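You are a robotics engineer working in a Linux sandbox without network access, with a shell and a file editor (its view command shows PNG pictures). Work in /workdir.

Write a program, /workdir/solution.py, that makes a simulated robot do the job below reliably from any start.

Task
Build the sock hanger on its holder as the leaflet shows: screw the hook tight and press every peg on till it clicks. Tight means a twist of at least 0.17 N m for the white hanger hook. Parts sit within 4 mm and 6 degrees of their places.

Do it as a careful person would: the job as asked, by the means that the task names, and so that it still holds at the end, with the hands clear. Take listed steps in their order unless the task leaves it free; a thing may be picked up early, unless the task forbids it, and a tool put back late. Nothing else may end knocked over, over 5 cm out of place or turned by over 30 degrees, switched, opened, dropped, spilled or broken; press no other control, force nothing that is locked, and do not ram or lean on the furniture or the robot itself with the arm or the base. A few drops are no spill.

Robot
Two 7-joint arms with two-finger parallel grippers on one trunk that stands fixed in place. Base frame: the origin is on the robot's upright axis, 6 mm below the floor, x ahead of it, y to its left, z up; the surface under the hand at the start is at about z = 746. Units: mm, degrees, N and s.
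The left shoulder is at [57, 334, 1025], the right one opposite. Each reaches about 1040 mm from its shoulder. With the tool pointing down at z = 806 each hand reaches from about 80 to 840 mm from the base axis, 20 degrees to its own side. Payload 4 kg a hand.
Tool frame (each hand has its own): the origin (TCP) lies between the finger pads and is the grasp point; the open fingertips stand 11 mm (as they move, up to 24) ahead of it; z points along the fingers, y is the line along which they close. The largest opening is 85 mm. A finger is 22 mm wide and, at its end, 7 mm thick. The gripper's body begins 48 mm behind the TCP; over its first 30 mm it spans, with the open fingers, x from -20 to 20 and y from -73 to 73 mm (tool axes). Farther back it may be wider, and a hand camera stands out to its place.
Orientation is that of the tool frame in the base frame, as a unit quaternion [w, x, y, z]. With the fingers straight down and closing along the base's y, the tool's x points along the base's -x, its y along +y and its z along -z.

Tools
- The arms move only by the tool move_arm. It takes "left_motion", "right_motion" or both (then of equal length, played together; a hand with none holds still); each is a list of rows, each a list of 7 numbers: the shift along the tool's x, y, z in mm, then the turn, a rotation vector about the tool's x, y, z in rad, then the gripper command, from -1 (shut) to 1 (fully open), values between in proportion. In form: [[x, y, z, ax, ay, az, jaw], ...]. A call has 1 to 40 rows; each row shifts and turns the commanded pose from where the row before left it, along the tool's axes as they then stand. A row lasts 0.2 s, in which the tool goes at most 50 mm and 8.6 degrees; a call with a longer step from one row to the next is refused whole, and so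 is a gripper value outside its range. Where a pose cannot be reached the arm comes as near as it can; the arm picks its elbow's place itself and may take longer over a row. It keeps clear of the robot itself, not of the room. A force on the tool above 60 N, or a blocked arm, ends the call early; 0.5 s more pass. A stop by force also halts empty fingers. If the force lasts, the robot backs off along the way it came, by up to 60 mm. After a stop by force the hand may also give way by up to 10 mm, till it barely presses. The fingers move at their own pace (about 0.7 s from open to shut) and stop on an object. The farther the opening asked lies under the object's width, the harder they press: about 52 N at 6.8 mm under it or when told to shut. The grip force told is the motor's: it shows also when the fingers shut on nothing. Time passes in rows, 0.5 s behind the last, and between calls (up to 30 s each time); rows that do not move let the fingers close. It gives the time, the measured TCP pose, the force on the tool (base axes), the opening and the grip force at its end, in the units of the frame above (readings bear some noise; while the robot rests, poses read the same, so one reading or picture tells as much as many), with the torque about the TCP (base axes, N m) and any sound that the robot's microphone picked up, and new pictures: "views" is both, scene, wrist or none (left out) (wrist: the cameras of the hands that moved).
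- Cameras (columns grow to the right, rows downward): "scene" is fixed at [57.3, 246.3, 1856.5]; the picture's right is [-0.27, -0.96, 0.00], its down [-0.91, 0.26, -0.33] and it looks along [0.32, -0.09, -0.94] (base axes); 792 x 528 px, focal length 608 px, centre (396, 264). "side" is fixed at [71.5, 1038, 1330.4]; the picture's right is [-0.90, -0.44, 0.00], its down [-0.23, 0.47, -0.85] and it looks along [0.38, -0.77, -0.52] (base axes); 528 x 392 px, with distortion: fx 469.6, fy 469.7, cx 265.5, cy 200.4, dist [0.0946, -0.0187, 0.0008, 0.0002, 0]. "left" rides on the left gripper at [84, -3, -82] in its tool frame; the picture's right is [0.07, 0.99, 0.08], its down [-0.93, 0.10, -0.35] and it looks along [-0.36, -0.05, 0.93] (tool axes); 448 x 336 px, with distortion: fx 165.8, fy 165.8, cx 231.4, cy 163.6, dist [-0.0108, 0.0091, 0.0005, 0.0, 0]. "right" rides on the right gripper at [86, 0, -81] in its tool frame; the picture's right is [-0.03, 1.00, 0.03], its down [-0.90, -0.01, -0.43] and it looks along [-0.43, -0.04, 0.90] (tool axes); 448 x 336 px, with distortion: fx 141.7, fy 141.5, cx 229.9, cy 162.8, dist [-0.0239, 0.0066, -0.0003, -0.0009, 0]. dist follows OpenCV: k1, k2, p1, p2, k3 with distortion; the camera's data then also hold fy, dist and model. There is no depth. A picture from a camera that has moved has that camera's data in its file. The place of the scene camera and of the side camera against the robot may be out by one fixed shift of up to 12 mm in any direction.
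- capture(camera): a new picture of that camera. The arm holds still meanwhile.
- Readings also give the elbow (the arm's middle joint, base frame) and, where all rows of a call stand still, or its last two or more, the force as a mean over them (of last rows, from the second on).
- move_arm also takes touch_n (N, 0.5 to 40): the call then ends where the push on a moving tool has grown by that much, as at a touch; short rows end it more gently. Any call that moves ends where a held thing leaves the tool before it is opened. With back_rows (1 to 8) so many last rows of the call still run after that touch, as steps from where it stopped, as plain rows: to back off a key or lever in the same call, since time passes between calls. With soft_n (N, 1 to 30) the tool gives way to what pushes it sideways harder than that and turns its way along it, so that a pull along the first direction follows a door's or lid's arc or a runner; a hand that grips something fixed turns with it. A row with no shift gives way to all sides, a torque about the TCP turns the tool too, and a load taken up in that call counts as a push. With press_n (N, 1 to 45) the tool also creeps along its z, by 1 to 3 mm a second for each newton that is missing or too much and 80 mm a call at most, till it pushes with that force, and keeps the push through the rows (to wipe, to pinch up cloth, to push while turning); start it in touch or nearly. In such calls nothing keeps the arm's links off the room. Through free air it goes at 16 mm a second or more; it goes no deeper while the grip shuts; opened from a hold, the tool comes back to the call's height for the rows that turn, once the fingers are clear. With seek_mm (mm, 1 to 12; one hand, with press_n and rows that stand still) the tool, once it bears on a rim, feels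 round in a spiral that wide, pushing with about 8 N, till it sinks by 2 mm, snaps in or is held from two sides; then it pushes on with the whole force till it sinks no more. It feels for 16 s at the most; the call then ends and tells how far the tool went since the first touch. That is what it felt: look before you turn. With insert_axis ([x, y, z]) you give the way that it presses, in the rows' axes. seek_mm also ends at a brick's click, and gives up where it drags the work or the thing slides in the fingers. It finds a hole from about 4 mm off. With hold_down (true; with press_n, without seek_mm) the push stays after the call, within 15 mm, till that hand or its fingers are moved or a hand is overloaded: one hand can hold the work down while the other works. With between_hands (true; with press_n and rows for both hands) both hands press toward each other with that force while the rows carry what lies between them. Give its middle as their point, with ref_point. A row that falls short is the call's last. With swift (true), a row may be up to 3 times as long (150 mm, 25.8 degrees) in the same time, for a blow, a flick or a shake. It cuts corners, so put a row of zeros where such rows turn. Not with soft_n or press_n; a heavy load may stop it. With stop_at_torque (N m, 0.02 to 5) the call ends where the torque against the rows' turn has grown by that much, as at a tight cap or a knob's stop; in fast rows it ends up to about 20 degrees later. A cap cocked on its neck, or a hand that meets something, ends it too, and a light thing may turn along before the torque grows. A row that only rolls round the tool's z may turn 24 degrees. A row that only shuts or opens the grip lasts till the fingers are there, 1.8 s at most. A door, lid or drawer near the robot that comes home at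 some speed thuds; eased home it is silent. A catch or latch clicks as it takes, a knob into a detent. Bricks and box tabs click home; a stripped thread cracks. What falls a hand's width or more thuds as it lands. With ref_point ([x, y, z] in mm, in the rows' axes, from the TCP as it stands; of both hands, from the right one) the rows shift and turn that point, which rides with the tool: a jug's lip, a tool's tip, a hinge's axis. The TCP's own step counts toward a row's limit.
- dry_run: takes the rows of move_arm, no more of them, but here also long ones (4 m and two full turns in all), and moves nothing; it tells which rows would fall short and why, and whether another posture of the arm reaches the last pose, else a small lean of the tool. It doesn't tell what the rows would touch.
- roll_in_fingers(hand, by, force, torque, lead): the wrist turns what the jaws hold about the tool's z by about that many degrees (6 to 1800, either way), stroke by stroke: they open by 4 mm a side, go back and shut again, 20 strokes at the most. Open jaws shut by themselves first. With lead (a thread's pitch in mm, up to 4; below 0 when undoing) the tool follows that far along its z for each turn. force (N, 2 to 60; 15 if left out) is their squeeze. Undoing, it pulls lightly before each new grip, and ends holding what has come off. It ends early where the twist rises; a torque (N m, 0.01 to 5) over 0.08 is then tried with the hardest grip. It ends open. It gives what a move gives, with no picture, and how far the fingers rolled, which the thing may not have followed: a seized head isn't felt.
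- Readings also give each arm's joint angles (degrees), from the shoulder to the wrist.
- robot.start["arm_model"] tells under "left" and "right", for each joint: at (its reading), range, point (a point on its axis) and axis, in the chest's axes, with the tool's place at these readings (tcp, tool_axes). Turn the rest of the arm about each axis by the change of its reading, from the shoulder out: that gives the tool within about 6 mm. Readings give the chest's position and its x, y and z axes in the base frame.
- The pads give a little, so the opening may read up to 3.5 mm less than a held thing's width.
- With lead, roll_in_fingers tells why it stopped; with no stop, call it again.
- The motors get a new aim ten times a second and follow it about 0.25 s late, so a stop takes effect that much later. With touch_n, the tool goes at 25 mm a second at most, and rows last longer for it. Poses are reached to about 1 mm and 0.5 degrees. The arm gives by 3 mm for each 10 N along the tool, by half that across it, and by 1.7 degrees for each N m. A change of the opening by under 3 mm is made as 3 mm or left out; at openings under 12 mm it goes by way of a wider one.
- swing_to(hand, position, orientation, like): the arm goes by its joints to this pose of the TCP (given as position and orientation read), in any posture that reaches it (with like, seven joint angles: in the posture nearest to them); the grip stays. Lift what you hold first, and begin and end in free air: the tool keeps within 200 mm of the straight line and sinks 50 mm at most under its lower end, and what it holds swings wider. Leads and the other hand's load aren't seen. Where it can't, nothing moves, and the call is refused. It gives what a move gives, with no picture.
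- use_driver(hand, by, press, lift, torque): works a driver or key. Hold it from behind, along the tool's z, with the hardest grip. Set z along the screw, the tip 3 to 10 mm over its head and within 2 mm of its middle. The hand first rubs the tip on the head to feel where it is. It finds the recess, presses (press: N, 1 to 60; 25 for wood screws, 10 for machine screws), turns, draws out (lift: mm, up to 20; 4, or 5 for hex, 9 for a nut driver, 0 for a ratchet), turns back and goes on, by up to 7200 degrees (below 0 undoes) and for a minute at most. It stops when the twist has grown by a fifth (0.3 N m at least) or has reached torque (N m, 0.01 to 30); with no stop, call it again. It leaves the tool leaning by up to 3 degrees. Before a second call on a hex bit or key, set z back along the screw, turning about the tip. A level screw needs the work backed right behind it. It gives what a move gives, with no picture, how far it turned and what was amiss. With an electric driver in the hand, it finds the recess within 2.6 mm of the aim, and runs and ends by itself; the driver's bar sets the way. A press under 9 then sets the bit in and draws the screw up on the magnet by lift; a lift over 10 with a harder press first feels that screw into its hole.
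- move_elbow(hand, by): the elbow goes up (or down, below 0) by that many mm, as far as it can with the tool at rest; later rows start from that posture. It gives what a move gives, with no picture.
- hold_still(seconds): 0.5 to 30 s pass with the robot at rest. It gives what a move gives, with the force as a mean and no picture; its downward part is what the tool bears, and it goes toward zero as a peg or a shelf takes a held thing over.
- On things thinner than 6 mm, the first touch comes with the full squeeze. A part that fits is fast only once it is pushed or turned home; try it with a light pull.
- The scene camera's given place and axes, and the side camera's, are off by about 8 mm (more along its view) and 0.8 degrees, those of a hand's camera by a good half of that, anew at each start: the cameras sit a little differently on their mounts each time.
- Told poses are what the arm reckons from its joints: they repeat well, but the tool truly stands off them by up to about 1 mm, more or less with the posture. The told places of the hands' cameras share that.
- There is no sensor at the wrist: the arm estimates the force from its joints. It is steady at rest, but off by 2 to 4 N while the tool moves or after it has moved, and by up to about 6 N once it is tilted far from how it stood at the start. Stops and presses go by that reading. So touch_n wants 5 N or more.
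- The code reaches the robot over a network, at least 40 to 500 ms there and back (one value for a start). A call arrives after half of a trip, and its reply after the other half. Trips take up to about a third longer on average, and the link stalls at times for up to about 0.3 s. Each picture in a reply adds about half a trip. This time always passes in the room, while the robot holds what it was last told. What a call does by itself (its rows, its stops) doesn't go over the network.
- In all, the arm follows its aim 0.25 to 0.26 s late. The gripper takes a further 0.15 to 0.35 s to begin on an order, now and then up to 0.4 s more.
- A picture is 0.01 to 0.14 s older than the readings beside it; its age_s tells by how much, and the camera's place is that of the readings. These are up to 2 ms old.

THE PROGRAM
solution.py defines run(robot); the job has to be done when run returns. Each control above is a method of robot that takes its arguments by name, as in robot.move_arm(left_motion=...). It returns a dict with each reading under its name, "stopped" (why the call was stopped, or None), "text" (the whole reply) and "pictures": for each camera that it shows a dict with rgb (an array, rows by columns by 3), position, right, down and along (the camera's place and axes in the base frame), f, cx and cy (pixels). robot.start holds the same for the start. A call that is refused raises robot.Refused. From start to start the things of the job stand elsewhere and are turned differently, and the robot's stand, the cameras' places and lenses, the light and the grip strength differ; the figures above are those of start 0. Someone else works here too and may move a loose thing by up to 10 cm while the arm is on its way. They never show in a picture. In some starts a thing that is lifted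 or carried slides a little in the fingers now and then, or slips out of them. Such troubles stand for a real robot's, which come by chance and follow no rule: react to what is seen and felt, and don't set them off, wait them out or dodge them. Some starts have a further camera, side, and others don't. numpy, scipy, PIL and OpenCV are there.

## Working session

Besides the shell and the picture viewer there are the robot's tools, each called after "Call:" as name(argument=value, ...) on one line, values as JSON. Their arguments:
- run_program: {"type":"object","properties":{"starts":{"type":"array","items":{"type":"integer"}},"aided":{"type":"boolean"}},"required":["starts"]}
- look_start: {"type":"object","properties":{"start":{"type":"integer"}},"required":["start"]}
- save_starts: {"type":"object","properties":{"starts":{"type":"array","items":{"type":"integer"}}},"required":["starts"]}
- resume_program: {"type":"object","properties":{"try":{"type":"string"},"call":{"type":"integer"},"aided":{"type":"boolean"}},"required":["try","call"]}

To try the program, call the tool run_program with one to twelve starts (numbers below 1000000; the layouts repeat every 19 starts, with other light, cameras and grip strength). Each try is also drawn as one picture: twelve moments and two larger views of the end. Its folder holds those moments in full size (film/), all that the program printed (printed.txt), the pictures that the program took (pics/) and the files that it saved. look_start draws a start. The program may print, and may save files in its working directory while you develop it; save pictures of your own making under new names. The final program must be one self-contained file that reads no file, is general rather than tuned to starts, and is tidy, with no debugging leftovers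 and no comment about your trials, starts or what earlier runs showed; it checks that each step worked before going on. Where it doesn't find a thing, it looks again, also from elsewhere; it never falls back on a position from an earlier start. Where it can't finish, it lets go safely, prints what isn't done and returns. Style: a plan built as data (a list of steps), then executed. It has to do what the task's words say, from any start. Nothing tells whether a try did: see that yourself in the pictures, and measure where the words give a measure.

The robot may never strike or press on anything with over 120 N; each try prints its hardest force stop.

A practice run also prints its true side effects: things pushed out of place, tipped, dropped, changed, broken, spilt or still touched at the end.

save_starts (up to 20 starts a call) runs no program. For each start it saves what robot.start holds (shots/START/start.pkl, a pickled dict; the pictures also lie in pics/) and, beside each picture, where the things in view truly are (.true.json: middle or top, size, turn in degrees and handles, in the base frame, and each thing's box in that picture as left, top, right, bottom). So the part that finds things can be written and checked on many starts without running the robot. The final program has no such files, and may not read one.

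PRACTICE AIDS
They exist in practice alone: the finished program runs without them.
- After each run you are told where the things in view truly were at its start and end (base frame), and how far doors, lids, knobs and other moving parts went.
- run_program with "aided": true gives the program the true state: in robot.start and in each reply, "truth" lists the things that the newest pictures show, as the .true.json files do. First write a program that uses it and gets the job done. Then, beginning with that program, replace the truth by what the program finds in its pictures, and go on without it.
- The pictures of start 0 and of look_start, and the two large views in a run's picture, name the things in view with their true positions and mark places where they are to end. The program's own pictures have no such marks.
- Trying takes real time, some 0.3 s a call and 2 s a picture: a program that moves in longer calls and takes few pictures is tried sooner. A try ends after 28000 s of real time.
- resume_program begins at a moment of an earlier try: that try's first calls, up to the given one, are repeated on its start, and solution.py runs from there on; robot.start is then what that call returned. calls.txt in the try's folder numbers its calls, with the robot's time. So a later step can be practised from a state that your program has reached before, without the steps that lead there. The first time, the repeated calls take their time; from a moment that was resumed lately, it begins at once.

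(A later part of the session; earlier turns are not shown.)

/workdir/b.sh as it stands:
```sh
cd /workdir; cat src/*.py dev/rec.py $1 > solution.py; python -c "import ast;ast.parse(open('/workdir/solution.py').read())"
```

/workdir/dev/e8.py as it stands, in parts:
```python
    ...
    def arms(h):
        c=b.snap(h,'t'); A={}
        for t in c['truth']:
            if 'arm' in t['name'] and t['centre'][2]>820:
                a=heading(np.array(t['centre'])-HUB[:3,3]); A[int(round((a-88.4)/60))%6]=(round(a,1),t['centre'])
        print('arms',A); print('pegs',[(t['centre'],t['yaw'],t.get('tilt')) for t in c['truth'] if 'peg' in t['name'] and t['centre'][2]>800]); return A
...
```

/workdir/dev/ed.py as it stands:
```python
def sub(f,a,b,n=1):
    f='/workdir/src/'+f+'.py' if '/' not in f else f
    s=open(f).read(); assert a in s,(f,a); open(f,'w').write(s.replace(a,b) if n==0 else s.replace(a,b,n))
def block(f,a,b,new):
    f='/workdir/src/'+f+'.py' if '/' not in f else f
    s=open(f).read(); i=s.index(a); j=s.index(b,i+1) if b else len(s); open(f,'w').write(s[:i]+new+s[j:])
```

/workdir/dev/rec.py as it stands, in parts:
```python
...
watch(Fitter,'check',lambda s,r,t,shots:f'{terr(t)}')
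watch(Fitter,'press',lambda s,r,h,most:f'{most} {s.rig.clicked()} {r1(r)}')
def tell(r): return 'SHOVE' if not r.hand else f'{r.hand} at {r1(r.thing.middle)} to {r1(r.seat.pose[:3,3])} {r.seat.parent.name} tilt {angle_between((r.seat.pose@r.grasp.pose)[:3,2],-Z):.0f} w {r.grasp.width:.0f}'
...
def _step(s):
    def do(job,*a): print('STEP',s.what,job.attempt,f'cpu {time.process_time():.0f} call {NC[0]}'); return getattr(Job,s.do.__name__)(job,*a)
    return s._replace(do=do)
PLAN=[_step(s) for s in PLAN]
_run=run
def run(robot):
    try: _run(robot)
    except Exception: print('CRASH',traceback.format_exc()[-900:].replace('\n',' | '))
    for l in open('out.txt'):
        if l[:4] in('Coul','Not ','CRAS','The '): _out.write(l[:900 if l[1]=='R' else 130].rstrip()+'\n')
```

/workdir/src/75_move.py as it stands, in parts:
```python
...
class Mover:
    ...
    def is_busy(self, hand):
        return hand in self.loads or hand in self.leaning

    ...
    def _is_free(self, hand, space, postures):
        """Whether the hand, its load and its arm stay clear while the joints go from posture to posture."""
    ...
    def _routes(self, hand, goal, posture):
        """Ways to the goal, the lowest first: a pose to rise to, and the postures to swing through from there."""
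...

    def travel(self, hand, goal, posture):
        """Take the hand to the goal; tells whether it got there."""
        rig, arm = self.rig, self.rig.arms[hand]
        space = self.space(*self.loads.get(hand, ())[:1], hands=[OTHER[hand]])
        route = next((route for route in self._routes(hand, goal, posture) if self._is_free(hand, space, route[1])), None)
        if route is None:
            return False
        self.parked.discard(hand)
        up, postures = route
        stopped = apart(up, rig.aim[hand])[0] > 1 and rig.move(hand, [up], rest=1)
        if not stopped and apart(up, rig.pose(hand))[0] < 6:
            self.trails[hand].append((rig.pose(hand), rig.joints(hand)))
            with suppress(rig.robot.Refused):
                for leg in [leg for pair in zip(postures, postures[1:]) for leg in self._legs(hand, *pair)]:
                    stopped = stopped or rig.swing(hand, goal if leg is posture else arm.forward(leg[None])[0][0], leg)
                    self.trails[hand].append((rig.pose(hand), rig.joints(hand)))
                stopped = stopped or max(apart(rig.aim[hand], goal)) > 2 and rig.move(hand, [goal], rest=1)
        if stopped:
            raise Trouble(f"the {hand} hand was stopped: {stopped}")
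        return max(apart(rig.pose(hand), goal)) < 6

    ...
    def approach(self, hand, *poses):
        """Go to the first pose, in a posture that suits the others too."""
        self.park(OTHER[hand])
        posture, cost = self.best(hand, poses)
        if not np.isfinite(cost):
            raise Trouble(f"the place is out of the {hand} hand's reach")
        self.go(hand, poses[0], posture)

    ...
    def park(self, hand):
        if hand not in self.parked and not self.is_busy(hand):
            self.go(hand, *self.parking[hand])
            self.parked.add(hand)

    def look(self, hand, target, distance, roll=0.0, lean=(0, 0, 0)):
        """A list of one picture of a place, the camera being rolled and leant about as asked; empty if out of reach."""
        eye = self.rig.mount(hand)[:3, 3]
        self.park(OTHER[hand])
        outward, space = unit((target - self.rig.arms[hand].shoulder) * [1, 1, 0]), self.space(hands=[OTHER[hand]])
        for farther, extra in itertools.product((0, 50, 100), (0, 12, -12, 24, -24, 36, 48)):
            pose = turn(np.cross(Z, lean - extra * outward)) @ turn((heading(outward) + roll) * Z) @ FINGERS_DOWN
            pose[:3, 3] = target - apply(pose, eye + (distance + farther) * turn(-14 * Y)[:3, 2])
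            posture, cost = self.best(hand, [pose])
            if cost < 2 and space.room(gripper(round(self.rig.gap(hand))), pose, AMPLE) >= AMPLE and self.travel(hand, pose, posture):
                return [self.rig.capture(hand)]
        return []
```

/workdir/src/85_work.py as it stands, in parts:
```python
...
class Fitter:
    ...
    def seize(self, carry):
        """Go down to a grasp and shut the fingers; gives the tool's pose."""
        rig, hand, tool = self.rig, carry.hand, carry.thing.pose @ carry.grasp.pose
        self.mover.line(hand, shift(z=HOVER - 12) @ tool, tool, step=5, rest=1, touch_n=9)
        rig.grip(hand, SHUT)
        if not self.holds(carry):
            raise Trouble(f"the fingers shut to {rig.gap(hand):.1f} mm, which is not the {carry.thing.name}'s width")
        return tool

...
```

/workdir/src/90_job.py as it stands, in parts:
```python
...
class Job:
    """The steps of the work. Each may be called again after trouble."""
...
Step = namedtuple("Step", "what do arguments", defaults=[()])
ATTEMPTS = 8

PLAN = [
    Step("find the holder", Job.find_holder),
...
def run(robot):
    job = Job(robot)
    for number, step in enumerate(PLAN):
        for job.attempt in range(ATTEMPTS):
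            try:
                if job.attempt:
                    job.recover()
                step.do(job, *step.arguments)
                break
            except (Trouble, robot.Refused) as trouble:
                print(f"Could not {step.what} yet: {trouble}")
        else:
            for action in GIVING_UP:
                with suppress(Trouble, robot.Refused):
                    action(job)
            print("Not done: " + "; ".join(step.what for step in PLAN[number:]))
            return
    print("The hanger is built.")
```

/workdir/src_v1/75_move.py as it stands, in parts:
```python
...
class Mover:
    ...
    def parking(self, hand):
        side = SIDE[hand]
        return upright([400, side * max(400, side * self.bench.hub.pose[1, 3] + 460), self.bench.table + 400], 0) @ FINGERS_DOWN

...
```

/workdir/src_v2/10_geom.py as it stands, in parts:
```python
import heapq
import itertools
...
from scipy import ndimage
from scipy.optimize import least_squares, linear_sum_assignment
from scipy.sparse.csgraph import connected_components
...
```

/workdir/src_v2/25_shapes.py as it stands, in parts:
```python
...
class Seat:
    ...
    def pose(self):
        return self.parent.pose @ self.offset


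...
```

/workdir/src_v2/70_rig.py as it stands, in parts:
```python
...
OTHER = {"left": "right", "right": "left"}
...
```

```bash
cd /workdir; cat > tmp/e41.py <<'EOF'
import sys,glob,re; sys.path.insert(0,'dev')
from ed import *
sub('75_move','''    def travel(self, hand, goal, posture):
        """Take the hand to the goal; tells whether it got there."""
        rig, arm = self.rig, self.rig.arms[hand]
        space = self.space(*self.loads.get(hand, ())[:1], hands=[OTHER[hand]])
        route = next((route for route in self._routes(hand, goal, posture) if self._is_free(hand, space, route[1])), None)
''','''    def _free_route(self, hand, goal, posture):
        space = self.space(*self.loads.get(hand, ())[:1], hands=[OTHER[hand]])
        return next((route for route in self._routes(hand, goal, posture) if self._is_free(hand, space, route[1])), None)

    def travel(self, hand, goal, posture):
        """Take the hand to the goal; tells whether it got there."""
        rig, arm, route = self.rig, self.rig.arms[hand], self._free_route(hand, goal, posture)
''')
sub('75_move','self.park(OTHER[hand])','self.make_way(hand)',0)
sub('75_move','''    def look(self''','''    def make_way(self, hand):
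        """Park the other hand, and this one before it if it stands in the other's way."""
        other = OTHER[hand]
        if not self.parked and not self.is_busy(other) and self._free_route(other, *self.parking[other]) is None:
            self.park(hand)
        self.park(other)

    def look(self''')
sub('10_geom','import heapq','''"""Builds the sock hanger on its holder: six arms into the hub, the hook screwed tight, twelve pegs clicked on.

The hands' cameras find the holder, the leaflet and the parts by fitting their shapes to the pictures. PLAN, at the end
of the file, lists the steps. Each one is checked by sight, touch or sound, and is tried again after trouble.
"""
import heapq''')
sub('90_job','''def run(robot):
    job = Job(robot)
''','''def run(robot):
    job, mishaps = Job(robot), (Trouble, robot.Refused, *POOR_PICTURE)
''')
sub('90_job','except (Trouble, robot.Refused) as trouble','except mishaps as trouble')
sub('90_job','suppress(Trouble, robot.Refused)','suppress(*mishaps)')
sub('90_job','ATTEMPTS = 8\n','ATTEMPTS = 8\nPOOR_PICTURE = (ValueError, IndexError, cv2.error)  # how a fit ends that has nothing to go by\n')
sub('85_work','''        """Go down to a grasp and shut the fingers; gives the tool's pose."""''','''        """Go down to a grasp and shut the fingers; gives the tool's pose."""''')
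for f in sorted(glob.glob('src/*.py')):
    s=re.sub(r'\n{4,}','\n\n\n',open(f).read().strip('\n'))
    open(f,'w').write(s+('\n' if '90_' in f else '\n\n\n'))
sub('dev/rec.py',"lambda s,r,h,most:","lambda s,r,h,most,*a:")
sub('dev/rec.py',"; return getattr(Job,s.do.__name__)(job,*a)","""
    def do2(job,*a):
        do(job,*a)
        try: return getattr(Job,s.do.__name__)(job,*a)
        except POOR_PICTURE: print('CRASH',traceback.format_exc()[-700:].replace('\\n',' | ')); raise""")
sub('dev/rec.py',"s._replace(do=do)","s._replace(do=do2)")
EOF
python tmp/e41.py; cat src/*.py > tmp/final.py; python - <<'EOF'
import ast,re,collections
s=open('/workdir/tmp/final.py').read(); t=ast.parse(s)
words=collections.Counter(re.findall(r'[A-Za-z_]\w*',re.sub(r'""".*?"""','',s,flags=re.S)))
names=set()
for n in ast.walk(t):
    if isinstance(n,(ast.FunctionDef,ast.ClassDef)): names.add(n.name)
    if isinstance(n,ast.Name) and isinstance(n.ctx,ast.Store): names.add(n.id)
    if isinstance(n,ast.Attribute) and isinstance(n.ctx,ast.Store): names.add(n.attr)
    if isinstance(n,ast.alias): names.add(n.asname or n.name)
print('once',[n for n in names if words[n]<2])
for f in ast.walk(t):
    if isinstance(f,ast.FunctionDef):
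        st={n.id for n in ast.walk(f) if isinstance(n,ast.Name) and isinstance(n.ctx,ast.Store)}|{a.arg for a in f.args.args}
        ld={n.id for n in ast.walk(f) if isinstance(n,ast.Name) and isinstance(n.ctx,ast.Load)}
        if st-ld-{'_','self'}: print(f.name,st-ld-{'_','self'})
print(len(s.splitlines()),max(map(len,s.splitlines())),sum(len(l)>130 for l in s.splitlines()))
EOF
sh b.sh; tail -22 dev/rec.py | head -12
```

```text
once ['run', 'least_squares']
2322 137 19
watch(Planner,'choose',lambda s,r,*a:tell(r))
watch(Planner,'hold',lambda s,r,*a:tell(r))
watch(Fitter,'twist',lambda s,r,*a:f'{r[0]:.0f} {r[1]:.2f}')
watch(Bench,'search_round',lambda s,r,*a:f'{r1(a[0])} {s.missing()} {s.things[-1].name} {terr(s.things[-1])} {s.things[-1].seat is not None}')
watch(Bench,'take_stock',lambda s,r,*a:s.missing())
_init=Job.__init__
def init_(self,robot): _init(self,robot); self.rig.job=self; globals()['JOB']=self
Job.__init__=init_
def _step(s):
    def do(job,*a): print('STEP',s.what,job.attempt,f'cpu {time.process_time():.0f} call {NC[0]}')
    def do2(job,*a):
        do(job,*a)
```

```bash
cd /workdir; sed -i 's/import least_squares, linear_sum_assignment/import linear_sum_assignment/' src/10_geom.py; sh b.sh; cd tmp && python -c "
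import runpy; runpy.run_path('/workdir/solution.py')" && echo ok
```

```text
ok
```

Call:
run_program(starts=[103,105,106,107,108,109,110,111,112,113,114,115], aided=true)

```text
start 103: the program ran to its end; ended at 1623 s after 629 calls; force stops 0; side effects: none; picture: runs/036_start103/film.png
truly, at the start (base frame, mm): teal hanger arm middle [470.0, 236.0, 750.0], turned 14.0 degrees; teal hanger arm middle [321.0, 486.0, 750.0], turned 104.0 degrees; teal hanger arm middle [344.0, 171.0, 750.0], turned -134.0 degrees; teal hanger arm middle [286.0, 295.0, 750.0], turned 99.0 degrees; teal hanger arm middle [642.0, 132.0, 750.0], turned 1.0 degrees; teal hanger arm middle [374.0, 377.0, 750.0], turned -175.0 degrees; white hanger hook middle [629.0, 438.0, 770.0], turned 70.0 degrees; pink sock peg middle [522.0, -212.0, 785.0], turned -107.0 degrees; pink sock peg middle [409.0, -202.0, 785.0], turned -89.0 degrees; pink sock peg middle [359.0, -202.0, 785.0], turned -89.0 degrees; pink sock peg middle [555.0, -274.0, 785.0], turned -107.0 degrees; pink sock peg middle [409.0, -252.0, 785.0], turned -87.0 degrees; pink sock peg middle [359.0, -251.0, 785.0], turned -89.0 degrees; yellow sock peg middle [508.0, -259.0, 785.0], turned -109.0 degrees; yellow sock peg middle [493.0, -307.0, 785.0], turned -109.0 degrees; yellow sock peg middle [540.0, -322.0, 785.0], turned -109.0 degrees
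truly, at the end (base frame, mm): teal hanger arm middle [541.0, 96.0, 838.0], turned 29.0 degrees; teal hanger arm middle [469.0, -23.0, 838.0], turned -91.0 degrees; teal hanger arm middle [400.0, 19.0, 838.0], turned -152.0 degrees; teal hanger arm middle [472.0, 138.0, 838.0], turned 89.0 degrees; teal hanger arm middle [540.0, 16.0, 838.0], turned -31.0 degrees; teal hanger arm middle [402.0, 99.0, 838.0], turned 149.0 degrees; white hanger hook middle [471.0, 58.0, 901.0], turned 22.0 degrees; pink sock peg middle [464.0, -33.0, 812.0], turned -89.0 degrees; pink sock peg middle [395.0, 108.0, 812.0], turned 150.0 degrees; pink sock peg middle [552.0, 98.0, 812.0], turned 30.0 degrees; pink sock peg middle [547.0, 7.0, 812.0], turned -30.0 degrees; pink sock peg middle [477.0, 148.0, 812.0], turned 90.0 degrees; pink sock peg middle [389.0, 18.0, 812.0], turned -150.0 degrees; yellow sock peg middle [477.0, 191.0, 812.0], turned 89.0 degrees; yellow sock peg middle [584.0, -15.0, 812.0], turned -30.0 degrees; yellow sock peg middle [590.0, 119.0, 812.0], turned 29.0 degrees
Could not fit arm 2 yet: the arm or a thing near it is not where it was seen
The hanger is built.

start 105: the program ran to its end; ended at 1724 s after 731 calls; force stops 0; side effects: none; picture: runs/036_start105/film.png
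truly, at the start (base frame, mm): teal hanger arm middle [358.0, 122.0, 756.0], turned 68.0 degrees; teal hanger arm middle [370.0, 249.0, 756.0], turned 3.0 degrees; teal hanger arm middle [414.0, 313.0, 756.0], turned 0.0 degrees; teal hanger arm middle [493.0, 158.0, 756.0], turned -3.0 degrees; teal hanger arm middle [546.0, 242.0, 756.0], turned -5.0 degrees; teal hanger arm middle [370.0, 381.0, 756.0], turned 10.0 degrees; white hanger hook middle [515.0, 439.0, 777.0], turned 69.0 degrees; pink sock peg middle [382.0, -239.0, 792.0], turned -101.0 degrees; pink sock peg middle [581.0, -188.0, 792.0], turned -76.0 degrees; pink sock peg middle [422.0, -301.0, 792.0], turned -101.0 degrees; pink sock peg middle [594.0, -239.0, 792.0], turned -76.0 degrees; pink sock peg middle [531.0, -201.0, 792.0], turned -76.0 degrees; pink sock peg middle [607.0, -290.0, 792.0], turned -76.0 degrees; yellow sock peg middle [393.0, -188.0, 792.0], turned -102.0 degrees; yellow sock peg middle [444.0, -199.0, 792.0], turned -102.0 degrees; yellow sock peg middle [433.0, -250.0, 792.0], turned -102.0 degrees
truly, at the end (base frame, mm): teal hanger arm middle [423.0, 46.0, 849.0], turned 150.0 degrees; teal hanger arm middle [569.0, 48.0, 849.0], turned 31.0 degrees; teal hanger arm middle [496.0, 89.0, 848.0], turned 90.0 degrees; teal hanger arm middle [570.0, -36.0, 849.0], turned -28.0 degrees; teal hanger arm middle [498.0, -80.0, 849.0], turned -89.0 degrees; teal hanger arm middle [423.0, -38.0, 849.0], turned -150.0 degrees; white hanger hook middle [496.0, 4.0, 915.0], turned 30.0 degrees; pink sock peg middle [493.0, -92.0, 822.0], turned -87.0 degrees; pink sock peg middle [581.0, 49.0, 822.0], turned 32.0 degrees; pink sock peg middle [578.0, -46.0, 822.0],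 turned -28.0 degrees; pink sock peg middle [415.0, 55.0, 822.0], turned 150.0 degrees; pink sock peg middle [502.0, 100.0, 822.0], turned 90.0 degrees; pink sock peg middle [411.0, -40.0, 822.0], turned -150.0 degrees; yellow sock peg middle [502.0, 146.0, 822.0], turned 91.0 degrees; yellow sock peg middle [620.0, 73.0, 822.0], turned 33.0 degrees; yellow sock peg middle [372.0, -62.0, 822.0], turned -152.0 degrees
The hanger is built.

start 106: the program ran to its end; ended at 1524 s after 694 calls; force stops 0; side effects: none; picture: runs/036_start106/film.png
truly, at the start (base frame, mm): teal hanger arm middle [412.0, 274.0, 750.0], turned -60.0 degrees; teal hanger arm middle [440.0, 455.0, 750.0], turned 45.0 degrees; teal hanger arm middle [501.0, 349.0, 750.0], turned -12.0 degrees; teal hanger arm middle [639.0, 268.0, 750.0], turned -104.0 degrees; teal hanger arm middle [746.0, 415.0, 750.0], turned -60.0 degrees; teal hanger arm middle [560.0, 248.0, 750.0], turned -70.0 degrees; white hanger hook middle [537.0, 423.0, 794.0], turned -52.0 degrees; pink sock peg middle [366.0, -123.0, 787.0], turned -102.0 degrees; pink sock peg middle [394.0, -238.0, 787.0], turned -103.0 degrees; pink sock peg middle [495.0, -308.0, 787.0], turned -122.0 degrees; pink sock peg middle [417.0, -135.0, 787.0], turned -103.0 degrees; pink sock peg middle [451.0, -279.0, 787.0], turned -122.0 degrees; pink sock peg middle [523.0, -263.0, 787.0], turned -122.0 degrees; yellow sock peg middle [507.0, -191.0, 787.0], turned -123.0 degrees; yellow sock peg middle [479.0, -235.0, 787.0], turned -123.0 degrees; yellow sock peg middle [354.0, -175.0, 787.0], turned -103.0 degrees
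truly, at the end (base frame, mm): teal hanger arm middle [455.0, 27.0, 843.0], turned -157.0 degrees; teal hanger arm middle [610.0, 95.0, 843.0], turned 24.0 degrees; teal hanger arm middle [602.0, 12.0, 843.0], turned -35.0 degrees; teal hanger arm middle [542.0, 145.0, 843.0], turned 83.0 degrees; teal hanger arm middle [464.0, 110.0, 843.0], turned 144.0 degrees; teal hanger arm middle [525.0, -24.0, 843.0], turned -95.0 degrees; white hanger hook middle [533.0, 61.0, 910.0], turned 81.0 degrees; pink sock peg middle [548.0, 156.0, 816.0], turned 84.0 degrees; pink sock peg middle [443.0, 27.0, 816.0], turned -157.0 degrees; pink sock peg middle [458.0, 121.0, 816.0], turned 145.0 degrees; pink sock peg middle [622.0, 96.0, 816.0], turned 24.0 degrees; pink sock peg middle [609.0, 2.0, 816.0], turned -35.0 degrees; pink sock peg middle [519.0, -34.0, 816.0], turned -94.0 degrees; yellow sock peg middle [401.0, 9.0, 816.0], turned -157.0 degrees; yellow sock peg middle [515.0, -80.0, 816.0], turned -95.0 degrees; yellow sock peg middle [421.0, 147.0, 816.0], turned 144.0 degrees
The hanger is built.

start 107: the program ran to its end; ended at 1691 s after 630 calls; force stops 0; side effects: none; picture: runs/036_start107/film.png
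truly, at the start (base frame, mm): teal hanger arm middle [377.0, 243.0, 740.0], turned -9.0 degrees; teal hanger arm middle [389.0, 303.0, 740.0], turned -12.0 degrees; teal hanger arm middle [347.0, 382.0, 740.0], turned 16.0 degrees; teal hanger arm middle [590.0, 260.0, 740.0], turned -166.0 degrees; teal hanger arm middle [591.0, 323.0, 740.0], turned -1.0 degrees; teal hanger arm middle [605.0, 181.0, 740.0], turned -19.0 degrees; white hanger hook middle [614.0, -151.0, 760.0], turned -111.0 degrees; pink sock peg middle [458.0, 522.0, 774.0], turned 139.0 degrees; pink sock peg middle [472.0, -254.0, 774.0], turned -62.0 degrees; pink sock peg middle [449.0, -212.0, 774.0], turned -63.0 degrees; pink sock peg middle [407.0, -235.0, 774.0], turned -63.0 degrees; pink sock peg middle [416.0, 621.0, 774.0], turned 139.0 degrees; pink sock peg middle [421.0, 553.0, 774.0], turned 139.0 degrees; yellow sock peg middle [452.0, 590.0, 774.0], turned 141.0 degrees; yellow sock peg middle [426.0, -170.0, 774.0], turned -62.0 degrees; yellow sock peg middle [384.0, 585.0, 774.0], turned 141.0 degrees
truly, at the end (base frame, mm): teal hanger arm middle [474.0, 145.0, 826.0], turned 95.0 degrees; teal hanger arm middle [552.0, 35.0, 826.0], turned -24.0 degrees; teal hanger arm middle [544.0, 112.0, 826.0], turned 35.0 degrees; teal hanger arm middle [410.0, 99.0, 826.0], turned 156.0 degrees; teal hanger arm middle [417.0, 22.0, 826.0], turned -145.0 degrees; teal hanger arm middle [489.0, -10.0, 826.0], turned -85.0 degrees; white hanger hook middle [481.0, 67.0, 887.0], turned 135.0 degrees; pink sock peg middle [478.0, 156.0, 801.0], turned 96.0 degrees; pink sock peg middle [402.0, 107.0, 801.0], turned 155.0 degrees; pink sock peg middle [485.0, -20.0, 801.0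], turned -85.0 degrees; pink sock peg middle [559.0, 27.0, 801.0], turned -23.0 degrees; pink sock peg middle [406.0, 20.0, 801.0], turned -144.0 degrees; pink sock peg middle [555.0, 114.0, 801.0], turned 36.0 degrees; yellow sock peg middle [590.0, 138.0, 801.0], turned 37.0 degrees; yellow sock peg middle [372.0, -4.0, 801.0], turned -146.0 degrees; yellow sock peg middle [364.0, 124.0, 801.0], turned 157.0 degrees
Could not fit arm 3 yet: the arm or a thing near it is not where it was seen
Could not fit arm 3 yet: the left hand was stopped: stopped in row 11 (left hand): the force on the tool changed by as much as was
Could not fit arm 3 yet: the left hand was stopped: stopped in row 11 (left hand): the force on the tool changed by as much as was
The hanger is built.

start 108: the program ran to its end; ended at 1737 s after 774 calls; force stops 0; side effects: none; picture: runs/036_start108/film.png
truly, at the start (base frame, mm): teal hanger arm middle [489.0, 55.0, 757.0], turned -21.0 degrees; teal hanger arm middle [505.0, 115.0, 757.0], turned 3.0 degrees; teal hanger arm middle [495.0, 206.0, 757.0], turned -17.0 degrees; teal hanger arm middle [725.0, 90.0, 757.0], turned -33.0 degrees; teal hanger arm middle [597.0, 188.0, 757.0], turned 88.0 degrees; teal hanger arm middle [864.0, 238.0, 757.0], turned -7.0 degrees; white hanger hook middle [664.0, -379.0, 777.0], turned -108.0 degrees; pink sock peg middle [609.0, -385.0, 792.0], turned -74.0 degrees; pink sock peg middle [586.0, -289.0, 792.0], turned -74.0 degrees; pink sock peg middle [471.0, 368.0, 792.0], turned -117.0 degrees; pink sock peg middle [561.0, -397.0, 792.0], turned -74.0 degrees; pink sock peg middle [536.0, 393.0, 792.0], turned -114.0 degrees; pink sock peg middle [516.0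, 348.0, 792.0], turned -114.0 degrees; yellow sock peg middle [538.0, -301.0, 792.0], turned -76.0 degrees; yellow sock peg middle [451.0, 323.0, 792.0], turned -116.0 degrees; yellow sock peg middle [491.0, 413.0, 792.0], turned -116.0 degrees
truly, at the end (base frame, mm): teal hanger arm middle [581.0, -149.0, 844.0], turned -143.0 degrees; teal hanger arm middle [654.0, -180.0, 844.0], turned -82.0 degrees; teal hanger arm middle [635.0, -22.0, 844.0], turned 96.0 degrees; teal hanger arm middle [571.0, -70.0, 844.0], turned 157.0 degrees; teal hanger arm middle [708.0, -54.0, 844.0], turned 36.0 degrees; teal hanger arm middle [717.0, -132.0, 844.0], turned -23.0 degrees; white hanger hook middle [644.0, -101.0, 907.0], turned -118.0 degrees; pink sock peg middle [652.0, -191.0, 819.0], turned -82.0 degrees; pink sock peg middle [570.0, -152.0, 819.0], turned -142.0 degrees; pink sock peg middle [563.0, -62.0, 819.0], turned 156.0 degrees; pink sock peg middle [725.0, -140.0, 819.0], turned -22.0 degrees; pink sock peg middle [719.0, -52.0, 819.0], turned 37.0 degrees; pink sock peg middle [639.0, -11.0, 819.0], turned 96.0 degrees; yellow sock peg middle [536.0, -177.0, 819.0], turned -142.0 degrees; yellow sock peg middle [524.0, -45.0, 819.0], turned 157.0 degrees; yellow sock peg middle [754.0, -27.0, 819.0], turned 36.0 degrees
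Could not press on outer peg 1 yet: the left hand was stopped: stopped in row 7 (left hand): the held thing left the tool; the com
The hanger is built.

start 109: the program ran to its end; ended at 534 s after 204 calls; force stops 0; side effects: none; picture: runs/036_start109/film.png
truly, at the start (base frame, mm): teal hanger arm middle [662.0, 182.0, 760.0], turned -12.0 degrees; teal hanger arm middle [586.0, 263.0, 760.0], turned 7.0 degrees; teal hanger arm middle [478.0, 148.0, 760.0], turned -87.0 degrees; teal hanger arm middle [758.0, 333.0, 760.0], turned 171.0 degrees; teal hanger arm middle [439.0, 342.0, 760.0], turned 58.0 degrees; teal hanger arm middle [772.0, 186.0, 760.0], turned 92.0 degrees; white hanger hook middle [549.0, -333.0, 782.0], turned 116.0 degrees; pink sock peg middle [590.0, 405.0, 798.0], turned 118.0 degrees; pink sock peg middle [770.0, -283.0, 798.0], turned -101.0 degrees; pink sock peg middle [568.0, 331.0, 798.0], turned 118.0 degrees; pink sock peg middle [760.0, -337.0, 798.0], turned -101.0 degrees; pink sock peg middle [696.0, -380.0, 798.0], turned -101.0 degrees; pink sock peg middle [750.0, -390.0, 798.0], turned -101.0 degrees; yellow sock peg middle [706.0, -326.0, 798.0], turned -101.0 degrees; yellow sock peg middle [616.0, 357.0, 798.0], turned 118.0 degrees; yellow sock peg middle [717.0, -273.0, 798.0], turned -101.0 degrees
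truly, at the end (base frame, mm): teal hanger arm middle [612.0, 71.0, 857.0], turned 97.0 degrees; teal hanger arm middle [705.0, -50.0, 857.0], turned -23.0 degrees; teal hanger arm middle [634.0, -104.0, 857.0], turned -84.0 degrees; teal hanger arm middle [551.0, -161.0, 769.0], turned -90.0 degrees; teal hanger arm middle [693.0, 38.0, 857.0], turned 37.0 degrees; teal hanger arm middle [542.0, 18.0, 857.0], turned 157.0 degrees; white hanger hook middle [549.0, -333.0, 782.0], turned 116.0 degrees; pink sock peg middle [590.0, 405.0, 798.0], turned 118.0 degrees; pink sock peg middle [770.0, -283.0, 798.0], turned -101.0 degrees; pink sock peg middle [568.0, 331.0, 798.0], turned 118.0 degrees; pink sock peg middle [760.0, -337.0, 798.0], turned -101.0 degrees; pink sock peg middle [696.0, -380.0, 798.0], turned -101.0 degrees; pink sock peg middle [750.0, -390.0, 798.0], turned -101.0 degrees; yellow sock peg middle [706.0, -326.0, 798.0], turned -101.0 degrees; yellow sock peg middle [616.0, 357.0, 798.0], turned 118.0 degrees; yellow sock peg middle [717.0, -273.0, 798.0], turned -101.0 degrees
Could not fit arm 2 yet: the arm has left the fingers
Could not fit arm 6 yet: the left hand was stopped: stopped (left hand): the held thing left the tool; the commanded pose is now t
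Could not fit arm 6 yet: no free way for the left hand
Could not fit arm 6 yet: no free way for the left hand
Could not fit arm 6 yet: no free way for the left hand
Could not fit arm 6 yet: no free way for the left hand
Could not fit arm 6 yet: no free way for the left hand
Could not fit arm 6 yet: no free way for the left hand
Could not fit arm 6 yet: no free way for the left hand
Not done: fit arm 6; set the hook on the hub; screw the hook tight; square the hanger for the inner pegs; press on inner peg 1; pr

start 110: the program ran to its end; ended at 1943 s after 778 calls; force stops 0; side effects: none; picture: runs/036_start110/film.png
truly, at the start (base frame, mm): teal hanger arm middle [381.0, 126.0, 757.0], turned -146.0 degrees; teal hanger arm middle [345.0, 223.0, 757.0], turned 163.0 degrees; teal hanger arm middle [308.0, 399.0, 757.0], turned 142.0 degrees; teal hanger arm middle [539.0, 174.0, 757.0], turned 5.0 degrees; teal hanger arm middle [254.0, -44.0, 757.0], turned -74.0 degrees; teal hanger arm middle [501.0, 255.0, 757.0], turned -40.0 degrees; white hanger hook middle [527.0, -216.0, 779.0], turned -96.0 degrees; yellow sock peg middle [274.0, -229.0, 795.0], turned -63.0 degrees; yellow sock peg middle [491.0, 475.0, 795.0], turned -110.0 degrees; yellow sock peg middle [298.0, -277.0, 795.0], turned -63.0 degrees; yellow sock peg middle [322.0, -205.0, 795.0], turned -63.0 degrees; yellow sock peg middle [505.0, 355.0, 795.0], turned -110.0 degrees; yellow sock peg middle [370.0, -301.0, 795.0], turned -62.0 degrees; pink sock peg middle [346.0, -253.0, 795.0], turned -63.0 degrees; pink sock peg middle [542.0, 456.0, 795.0], turned -110.0 degrees; pink sock peg middle [473.0, 424.0, 795.0], turned -110.0 degrees
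truly, at the end (base frame, mm): teal hanger arm middle [341.0, -65.0, 853.0], turned -152.0 degrees; teal hanger arm middle [496.0, 14.0, 853.0], turned 26.0 degrees; teal hanger arm middle [422.0, 62.0, 853.0], turned 87.0 degrees; teal hanger arm middle [344.0, 22.0, 853.0], turned 148.0 degrees; teal hanger arm middle [490.0, -72.0, 853.0], turned -33.0 degrees; teal hanger arm middle [415.0, -111.0, 853.0], turned -91.0 degrees; white hanger hook middle [417.0, -25.0, 921.0], turned 115.0 degrees; yellow sock peg middle [409.0, -122.0, 825.0], turned -92.0 degrees; yellow sock peg middle [337.0, 32.0, 825.0], turned 150.0 degrees; yellow sock peg middle [497.0, -83.0, 825.0], turned -34.0 degrees; yellow sock peg middle [508.0, 14.0, 825.0], turned 26.0 degrees; yellow sock peg middle [328.0, -66.0, 825.0], turned -151.0 degrees; yellow sock peg middle [427.0, 73.0, 825.0], turned 88.0 degrees; pink sock peg middle [408.0, -169.0, 825.0], turned -92.0 degrees; pink sock peg middle [430.0, 120.0, 825.0], turned 87.0 degrees; pink sock peg middle [298.0, 56.0, 825.0], turned 147.0 degrees
Could not fit arm 3 yet: the left hand was stopped: stopped (left hand): the held thing left the tool; the commanded pose is now t
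Could not press on outer peg 5 yet: the left hand was stopped: stopped (left hand): the held thing left the tool; the commanded po
The hanger is built.

start 111: the program ran to its end; ended at 1641 s after 723 calls; force stops 0; side effects: none; picture: runs/036_start111/film.png
truly, at the start (base frame, mm): teal hanger arm middle [391.0, 150.0, 742.0], turned -9.0 degrees; teal hanger arm middle [414.0, 279.0, 742.0], turned -9.0 degrees; teal hanger arm middle [311.0, 399.0, 742.0], turned -149.0 degrees; teal hanger arm middle [550.0, 114.0, 742.0], turned 146.0 degrees; teal hanger arm middle [312.0, 102.0, 742.0], turned -161.0 degrees; teal hanger arm middle [579.0, 226.0, 742.0], turned 51.0 degrees; white hanger hook middle [363.0, -238.0, 763.0], turned -70.0 degrees; yellow sock peg middle [478.0, 377.0, 779.0], turned 20.0 degrees; yellow sock peg middle [580.0, -111.0, 779.0], turned -103.0 degrees; yellow sock peg middle [631.0, -125.0, 779.0], turned -103.0 degrees; yellow sock peg middle [528.0, 396.0, 779.0], turned 20.0 degrees; yellow sock peg middle [577.0, 414.0, 779.0], turned 20.0 degrees; yellow sock peg middle [554.0, -214.0, 779.0], turned -103.0 degrees; pink sock peg middle [460.0, 427.0, 779.0], turned 18.0 degrees; pink sock peg middle [509.0, 445.0, 779.0], turned 18.0 degrees; pink sock peg middle [567.0, -163.0, 779.0], turned -105.0 degrees
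truly, at the end (base frame, mm): teal hanger arm middle [507.0, -56.0, 836.0], turned -30.0 degrees; teal hanger arm middle [433.0, -98.0, 836.0], turned -90.0 degrees; teal hanger arm middle [358.0, -54.0, 836.0], turned -152.0 degrees; teal hanger arm middle [434.0, 72.0, 836.0], turned 89.0 degrees; teal hanger arm middle [359.0, 32.0, 835.0], turned 149.0 degrees; teal hanger arm middle [507.0, 29.0, 836.0], turned 29.0 degrees; white hanger hook middle [433.0, -13.0, 902.0], turned 3.0 degrees; yellow sock peg middle [519.0, 30.0, 809.0], turned 30.0 degrees; yellow sock peg middle [428.0, -109.0, 809.0], turned -90.0 degrees; yellow sock peg middle [439.0, 84.0, 809.0], turned 92.0 degrees; yellow sock peg middle [514.0, -66.0, 809.0], turned -30.0 degrees; yellow sock peg middle [346.0, -55.0, 809.0], turned -152.0 degrees; yellow sock peg middle [353.0, 42.0, 809.0], turned 151.0 degrees; pink sock peg middle [559.0, 52.0, 809.0], turned 29.0 degrees; pink sock peg middle [439.0, 129.0, 809.0], turned 89.0 degrees; pink sock peg middle [306.0, -77.0, 809.0], turned -153.0 degrees
The hanger is built.

start 112: the program ran to its end; ended at 1711 s after 744 calls; force stops 0; side effects: none; picture: runs/036_start112/film.png
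truly, at the start (base frame, mm): teal hanger arm middle [436.0, 297.0, 758.0], turned 5.0 degrees; teal hanger arm middle [465.0, 214.0, 758.0], turned -25.0 degrees; teal hanger arm middle [357.0, 357.0, 758.0], turned 9.0 degrees; teal hanger arm middle [519.0, 247.0, 758.0], turned -3.0 degrees; teal hanger arm middle [630.0, 53.0, 758.0], turned 97.0 degrees; teal hanger arm middle [496.0, 409.0, 758.0], turned -129.0 degrees; white hanger hook middle [331.0, -94.0, 779.0], turned 100.0 degrees; pink sock peg middle [590.0, 400.0, 795.0], turned -56.0 degrees; pink sock peg middle [548.0, -250.0, 795.0], turned 118.0 degrees; pink sock peg middle [572.0, -297.0, 795.0], turned 118.0 degrees; pink sock peg middle [663.0, 386.0, 795.0], turned -56.0 degrees; pink sock peg middle [692.0, 342.0, 795.0], turned -56.0 degrees; pink sock peg middle [571.0, -179.0, 795.0], turned 118.0 degrees; yellow sock peg middle [634.0, 430.0, 795.0], turned -57.0 degrees; yellow sock peg middle [649.0, 313.0, 795.0], turned -57.0 degrees; yellow sock peg middle [595.0, -226.0, 795.0], turned 117.0 degrees
truly, at the end (base frame, mm): teal hanger arm middle [527.0, 100.0, 851.0], turned 28.0 degrees; teal hanger arm middle [449.0, -24.0, 851.0], turned -92.0 degrees; teal hanger arm middle [377.0, 20.0, 851.0], turned -151.0 degrees; teal hanger arm middle [524.0, 15.0, 851.0], turned -32.0 degrees; teal hanger arm middle [455.0, 145.0, 851.0], turned 88.0 degrees; teal hanger arm middle [380.0, 105.0, 852.0], turned 149.0 degrees; white hanger hook middle [452.0, 60.0, 918.0], turned -136.0 degrees; pink sock peg middle [444.0, -35.0, 825.0], turned -92.0 degrees; pink sock peg middle [372.0, 114.0, 825.0], turned 151.0 degrees; pink sock peg middle [365.0, 19.0, 825.0], turned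 -150.0 degrees; pink sock peg middle [531.0, 5.0, 825.0], turned -31.0 degrees; pink sock peg middle [460.0, 156.0, 825.0], turned 87.0 degrees; pink sock peg middle [540.0, 101.0, 825.0], turned 29.0 degrees; yellow sock peg middle [334.0, 138.0, 825.0], turned 148.0 degrees; yellow sock peg middle [462.0, 202.0, 825.0], turned 89.0 degrees; yellow sock peg middle [569.0, -19.0, 825.0], turned -32.0 degrees
Could not set the hook on the hub yet: the hook is not seen in its seat
The hanger is built.

start 113: the program ran to its end; ended at 2295 s after 929 calls; force stops 0; side effects: none; picture: runs/036_start113/film.png
truly, at the start (base frame, mm): teal hanger arm middle [414.0, 113.0, 742.0], turned -6.0 degrees; teal hanger arm middle [405.0, 210.0, 742.0], turned 8.0 degrees; teal hanger arm middle [386.0, 331.0, 742.0], turned 82.0 degrees; teal hanger arm middle [554.0, 210.0, 742.0], turned -104.0 degrees; teal hanger arm middle [365.0, -139.0, 742.0], turned -30.0 degrees; teal hanger arm middle [653.0, 128.0, 742.0], turned -74.0 degrees; white hanger hook middle [572.0, -229.0, 763.0], turned 79.0 degrees; pink sock peg middle [390.0, -361.0, 778.0], turned -75.0 degrees; pink sock peg middle [363.0, -261.0, 778.0], turned -75.0 degrees; pink sock peg middle [340.0, -375.0, 778.0], turned -75.0 degrees; pink sock peg middle [481.0, 448.0, 778.0], turned 7.0 degrees; pink sock peg middle [313.0, -274.0, 778.0], turned -75.0 degrees; pink sock peg middle [533.0, 454.0, 778.0], turned 7.0 degrees; yellow sock peg middle [436.0, 390.0, 778.0], turned 7.0 degrees; yellow sock peg middle [430.0, 442.0, 778.0], turned 7.0 degrees; yellow sock peg middle [377.0, -311.0, 778.0], turned -75.0 degrees
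truly, at the end (base frame, mm): teal hanger arm middle [409.0, 13.0, 834.0], turned 147.0 degrees; teal hanger arm middle [548.0, -80.0, 834.0], turned -35.0 degrees; teal hanger arm middle [484.0, 52.0, 834.0], turned 87.0 degrees; teal hanger arm middle [404.0, -70.0, 834.0], turned -153.0 degrees; teal hanger arm middle [554.0, 4.0, 834.0], turned 25.0 degrees; teal hanger arm middle [475.0, -117.0, 834.0], turned -92.0 degrees; white hanger hook middle [479.0, -33.0, 900.0], turned -120.0 degrees; pink sock peg middle [402.0, 23.0, 807.0], turned 147.0 degrees; pink sock peg middle [489.0, 62.0, 807.0], turned 88.0 degrees; pink sock peg middle [566.0, 4.0, 807.0], turned 26.0 degrees; pink sock peg middle [392.0, -71.0, 807.0], turned -154.0 degrees; pink sock peg middle [469.0, -128.0, 807.0], turned -93.0 degrees; pink sock peg middle [555.0, -90.0, 807.0], turned -32.0 degrees; yellow sock peg middle [364.0, 47.0, 807.0], turned 146.0 degrees; yellow sock peg middle [607.0, 23.0, 807.0], turned 27.0 degrees; yellow sock peg middle [352.0, -91.0, 807.0], turned -154.0 degrees
Could not fit arm 1 yet: the right hand was stopped: stopped (right hand): the held thing left the tool; the commanded pose is now
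Could not fit arm 6 yet: the left hand was stopped: stopped in row 11 (left hand): the force on the tool changed by as much as was
Could not press on outer peg 1 yet: the left hand was stopped: stopped (left hand): the held thing left the tool; the commanded po
The hanger is built.

start 114: the program ran to its end; ended at 1801 s after 822 calls; force stops 0; side effects: none; picture: runs/036_start114/film.png
truly, at the start (base frame, mm): teal hanger arm middle [283.0, 176.0, 757.0], turned -99.0 degrees; teal hanger arm middle [337.0, 344.0, 757.0], turned 180.0 degrees; teal hanger arm middle [392.0, 396.0, 757.0], turned 3.0 degrees; teal hanger arm middle [648.0, 334.0, 757.0], turned 7.0 degrees; teal hanger arm middle [611.0, 246.0, 757.0], turned -25.0 degrees; teal hanger arm middle [609.0, 445.0, 757.0], turned 62.0 degrees; white hanger hook middle [327.0, 585.0, 778.0], turned 58.0 degrees; yellow sock peg middle [653.0, -97.0, 794.0], turned -119.0 degrees; yellow sock peg middle [399.0, -66.0, 794.0], turned -101.0 degrees; yellow sock peg middle [337.0, -108.0, 794.0], turned -101.0 degrees; yellow sock peg middle [379.0, -170.0, 794.0], turned -101.0 degrees; yellow sock peg middle [628.0, -144.0, 794.0], turned -119.0 degrees; yellow sock peg middle [347.0, -56.0, 794.0], turned -101.0 degrees; pink sock peg middle [607.0, -72.0, 794.0], turned -119.0 degrees; pink sock peg middle [389.0, -118.0, 794.0], turned -101.0 degrees; pink sock peg middle [581.0, -119.0, 794.0], turned -119.0 degrees
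truly, at the end (base frame, mm): teal hanger arm middle [378.0, 119.0, 851.0], turned -153.0 degrees; teal hanger arm middle [382.0, 204.0, 851.0], turned 148.0 degrees; teal hanger arm middle [527.0, 114.0, 851.0], turned -31.0 degrees; teal hanger arm middle [529.0, 199.0, 851.0], turned 28.0 degrees; teal hanger arm middle [452.0, 73.0, 851.0], turned -91.0 degrees; teal hanger arm middle [457.0, 245.0, 851.0], turned 88.0 degrees; white hanger hook middle [454.0, 159.0, 918.0], turned -86.0 degrees; yellow sock peg middle [447.0, 62.0, 824.0], turned -90.0 degrees; yellow sock peg middle [463.0, 256.0, 824.0], turned 88.0 degrees; yellow sock peg middle [542.0, 200.0, 824.0], turned 29.0 degrees; yellow sock peg middle [366.0, 118.0, 824.0], turned -152.0 degrees; yellow sock peg middle [534.0, 104.0, 824.0], turned -30.0 degrees; yellow sock peg middle [375.0, 215.0, 824.0], turned 149.0 degrees; pink sock peg middle [582.0, 222.0, 824.0], turned 31.0 degrees; pink sock peg middle [336.0, 239.0, 824.0], turned 149.0 degrees; pink sock peg middle [325.0, 97.0, 824.0], turned -152.0 degrees
Could not fit arm 5 yet: the left hand meets something
The hanger is built.

start 115: the program ran to its end; ended at 1476 s after 680 calls; force stops 0; side effects: none; picture: runs/036_start115/film.png
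truly, at the start (base frame, mm): teal hanger arm middle [552.0, 155.0, 761.0], turned 10.0 degrees; teal hanger arm middle [485.0, 271.0, 761.0], turned 25.0 degrees; teal hanger arm middle [709.0, 191.0, 761.0], turned -4.0 degrees; teal hanger arm middle [469.0, -156.0, 761.0], turned -52.0 degrees; teal hanger arm middle [434.0, 351.0, 761.0], turned 96.0 degrees; teal hanger arm middle [502.0, 502.0, 761.0], turned 145.0 degrees; white hanger hook middle [703.0, -225.0, 781.0], turned -95.0 degrees; pink sock peg middle [756.0, 352.0, 797.0], turned -97.0 degrees; pink sock peg middle [794.0, 244.0, 797.0], turned -97.0 degrees; pink sock peg middle [750.0, 301.0, 797.0], turned -97.0 degrees; pink sock peg middle [536.0, -371.0, 797.0], turned -90.0 degrees; pink sock peg middle [743.0, 250.0, 797.0], turned -97.0 degrees; pink sock peg middle [534.0, -269.0, 797.0], turned -90.0 degrees; yellow sock peg middle [483.0, -270.0, 797.0], turned -89.0 degrees; yellow sock peg middle [807.0, 345.0, 797.0], turned -96.0 degrees; yellow sock peg middle [484.0, -321.0, 797.0], turned -89.0 degrees
truly, at the end (base frame, mm): teal hanger arm middle [685.0, -47.0, 851.0], turned -30.0 degrees; teal hanger arm middle [685.0, 36.0, 851.0], turned 31.0 degrees; teal hanger arm middle [613.0, 76.0, 851.0], turned 90.0 degrees; teal hanger arm middle [614.0, -89.0, 851.0], turned -89.0 degrees; teal hanger arm middle [542.0, 34.0, 851.0], turned 150.0 degrees; teal hanger arm middle [543.0, -48.0, 851.0], turned -150.0 degrees; white hanger hook middle [614.0, -6.0, 916.0], turned 100.0 degrees; pink sock peg middle [535.0, 43.0, 825.0], turned 151.0 degrees; pink sock peg middle [609.0, -100.0, 825.0], turned -88.0 degrees; pink sock peg middle [618.0, 87.0, 825.0],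 turned 91.0 degrees; pink sock peg middle [692.0, -57.0, 825.0], turned -31.0 degrees; pink sock peg middle [531.0, -50.0, 825.0], turned -147.0 degrees; pink sock peg middle [696.0, 37.0, 825.0], turned 32.0 degrees; yellow sock peg middle [734.0, 60.0, 825.0], turned 30.0 degrees; yellow sock peg middle [496.0, 65.0, 825.0], turned 153.0 degrees; yellow sock peg middle [609.0, -144.0, 825.0], turned -88.0 degrees
The hanger is built.
```

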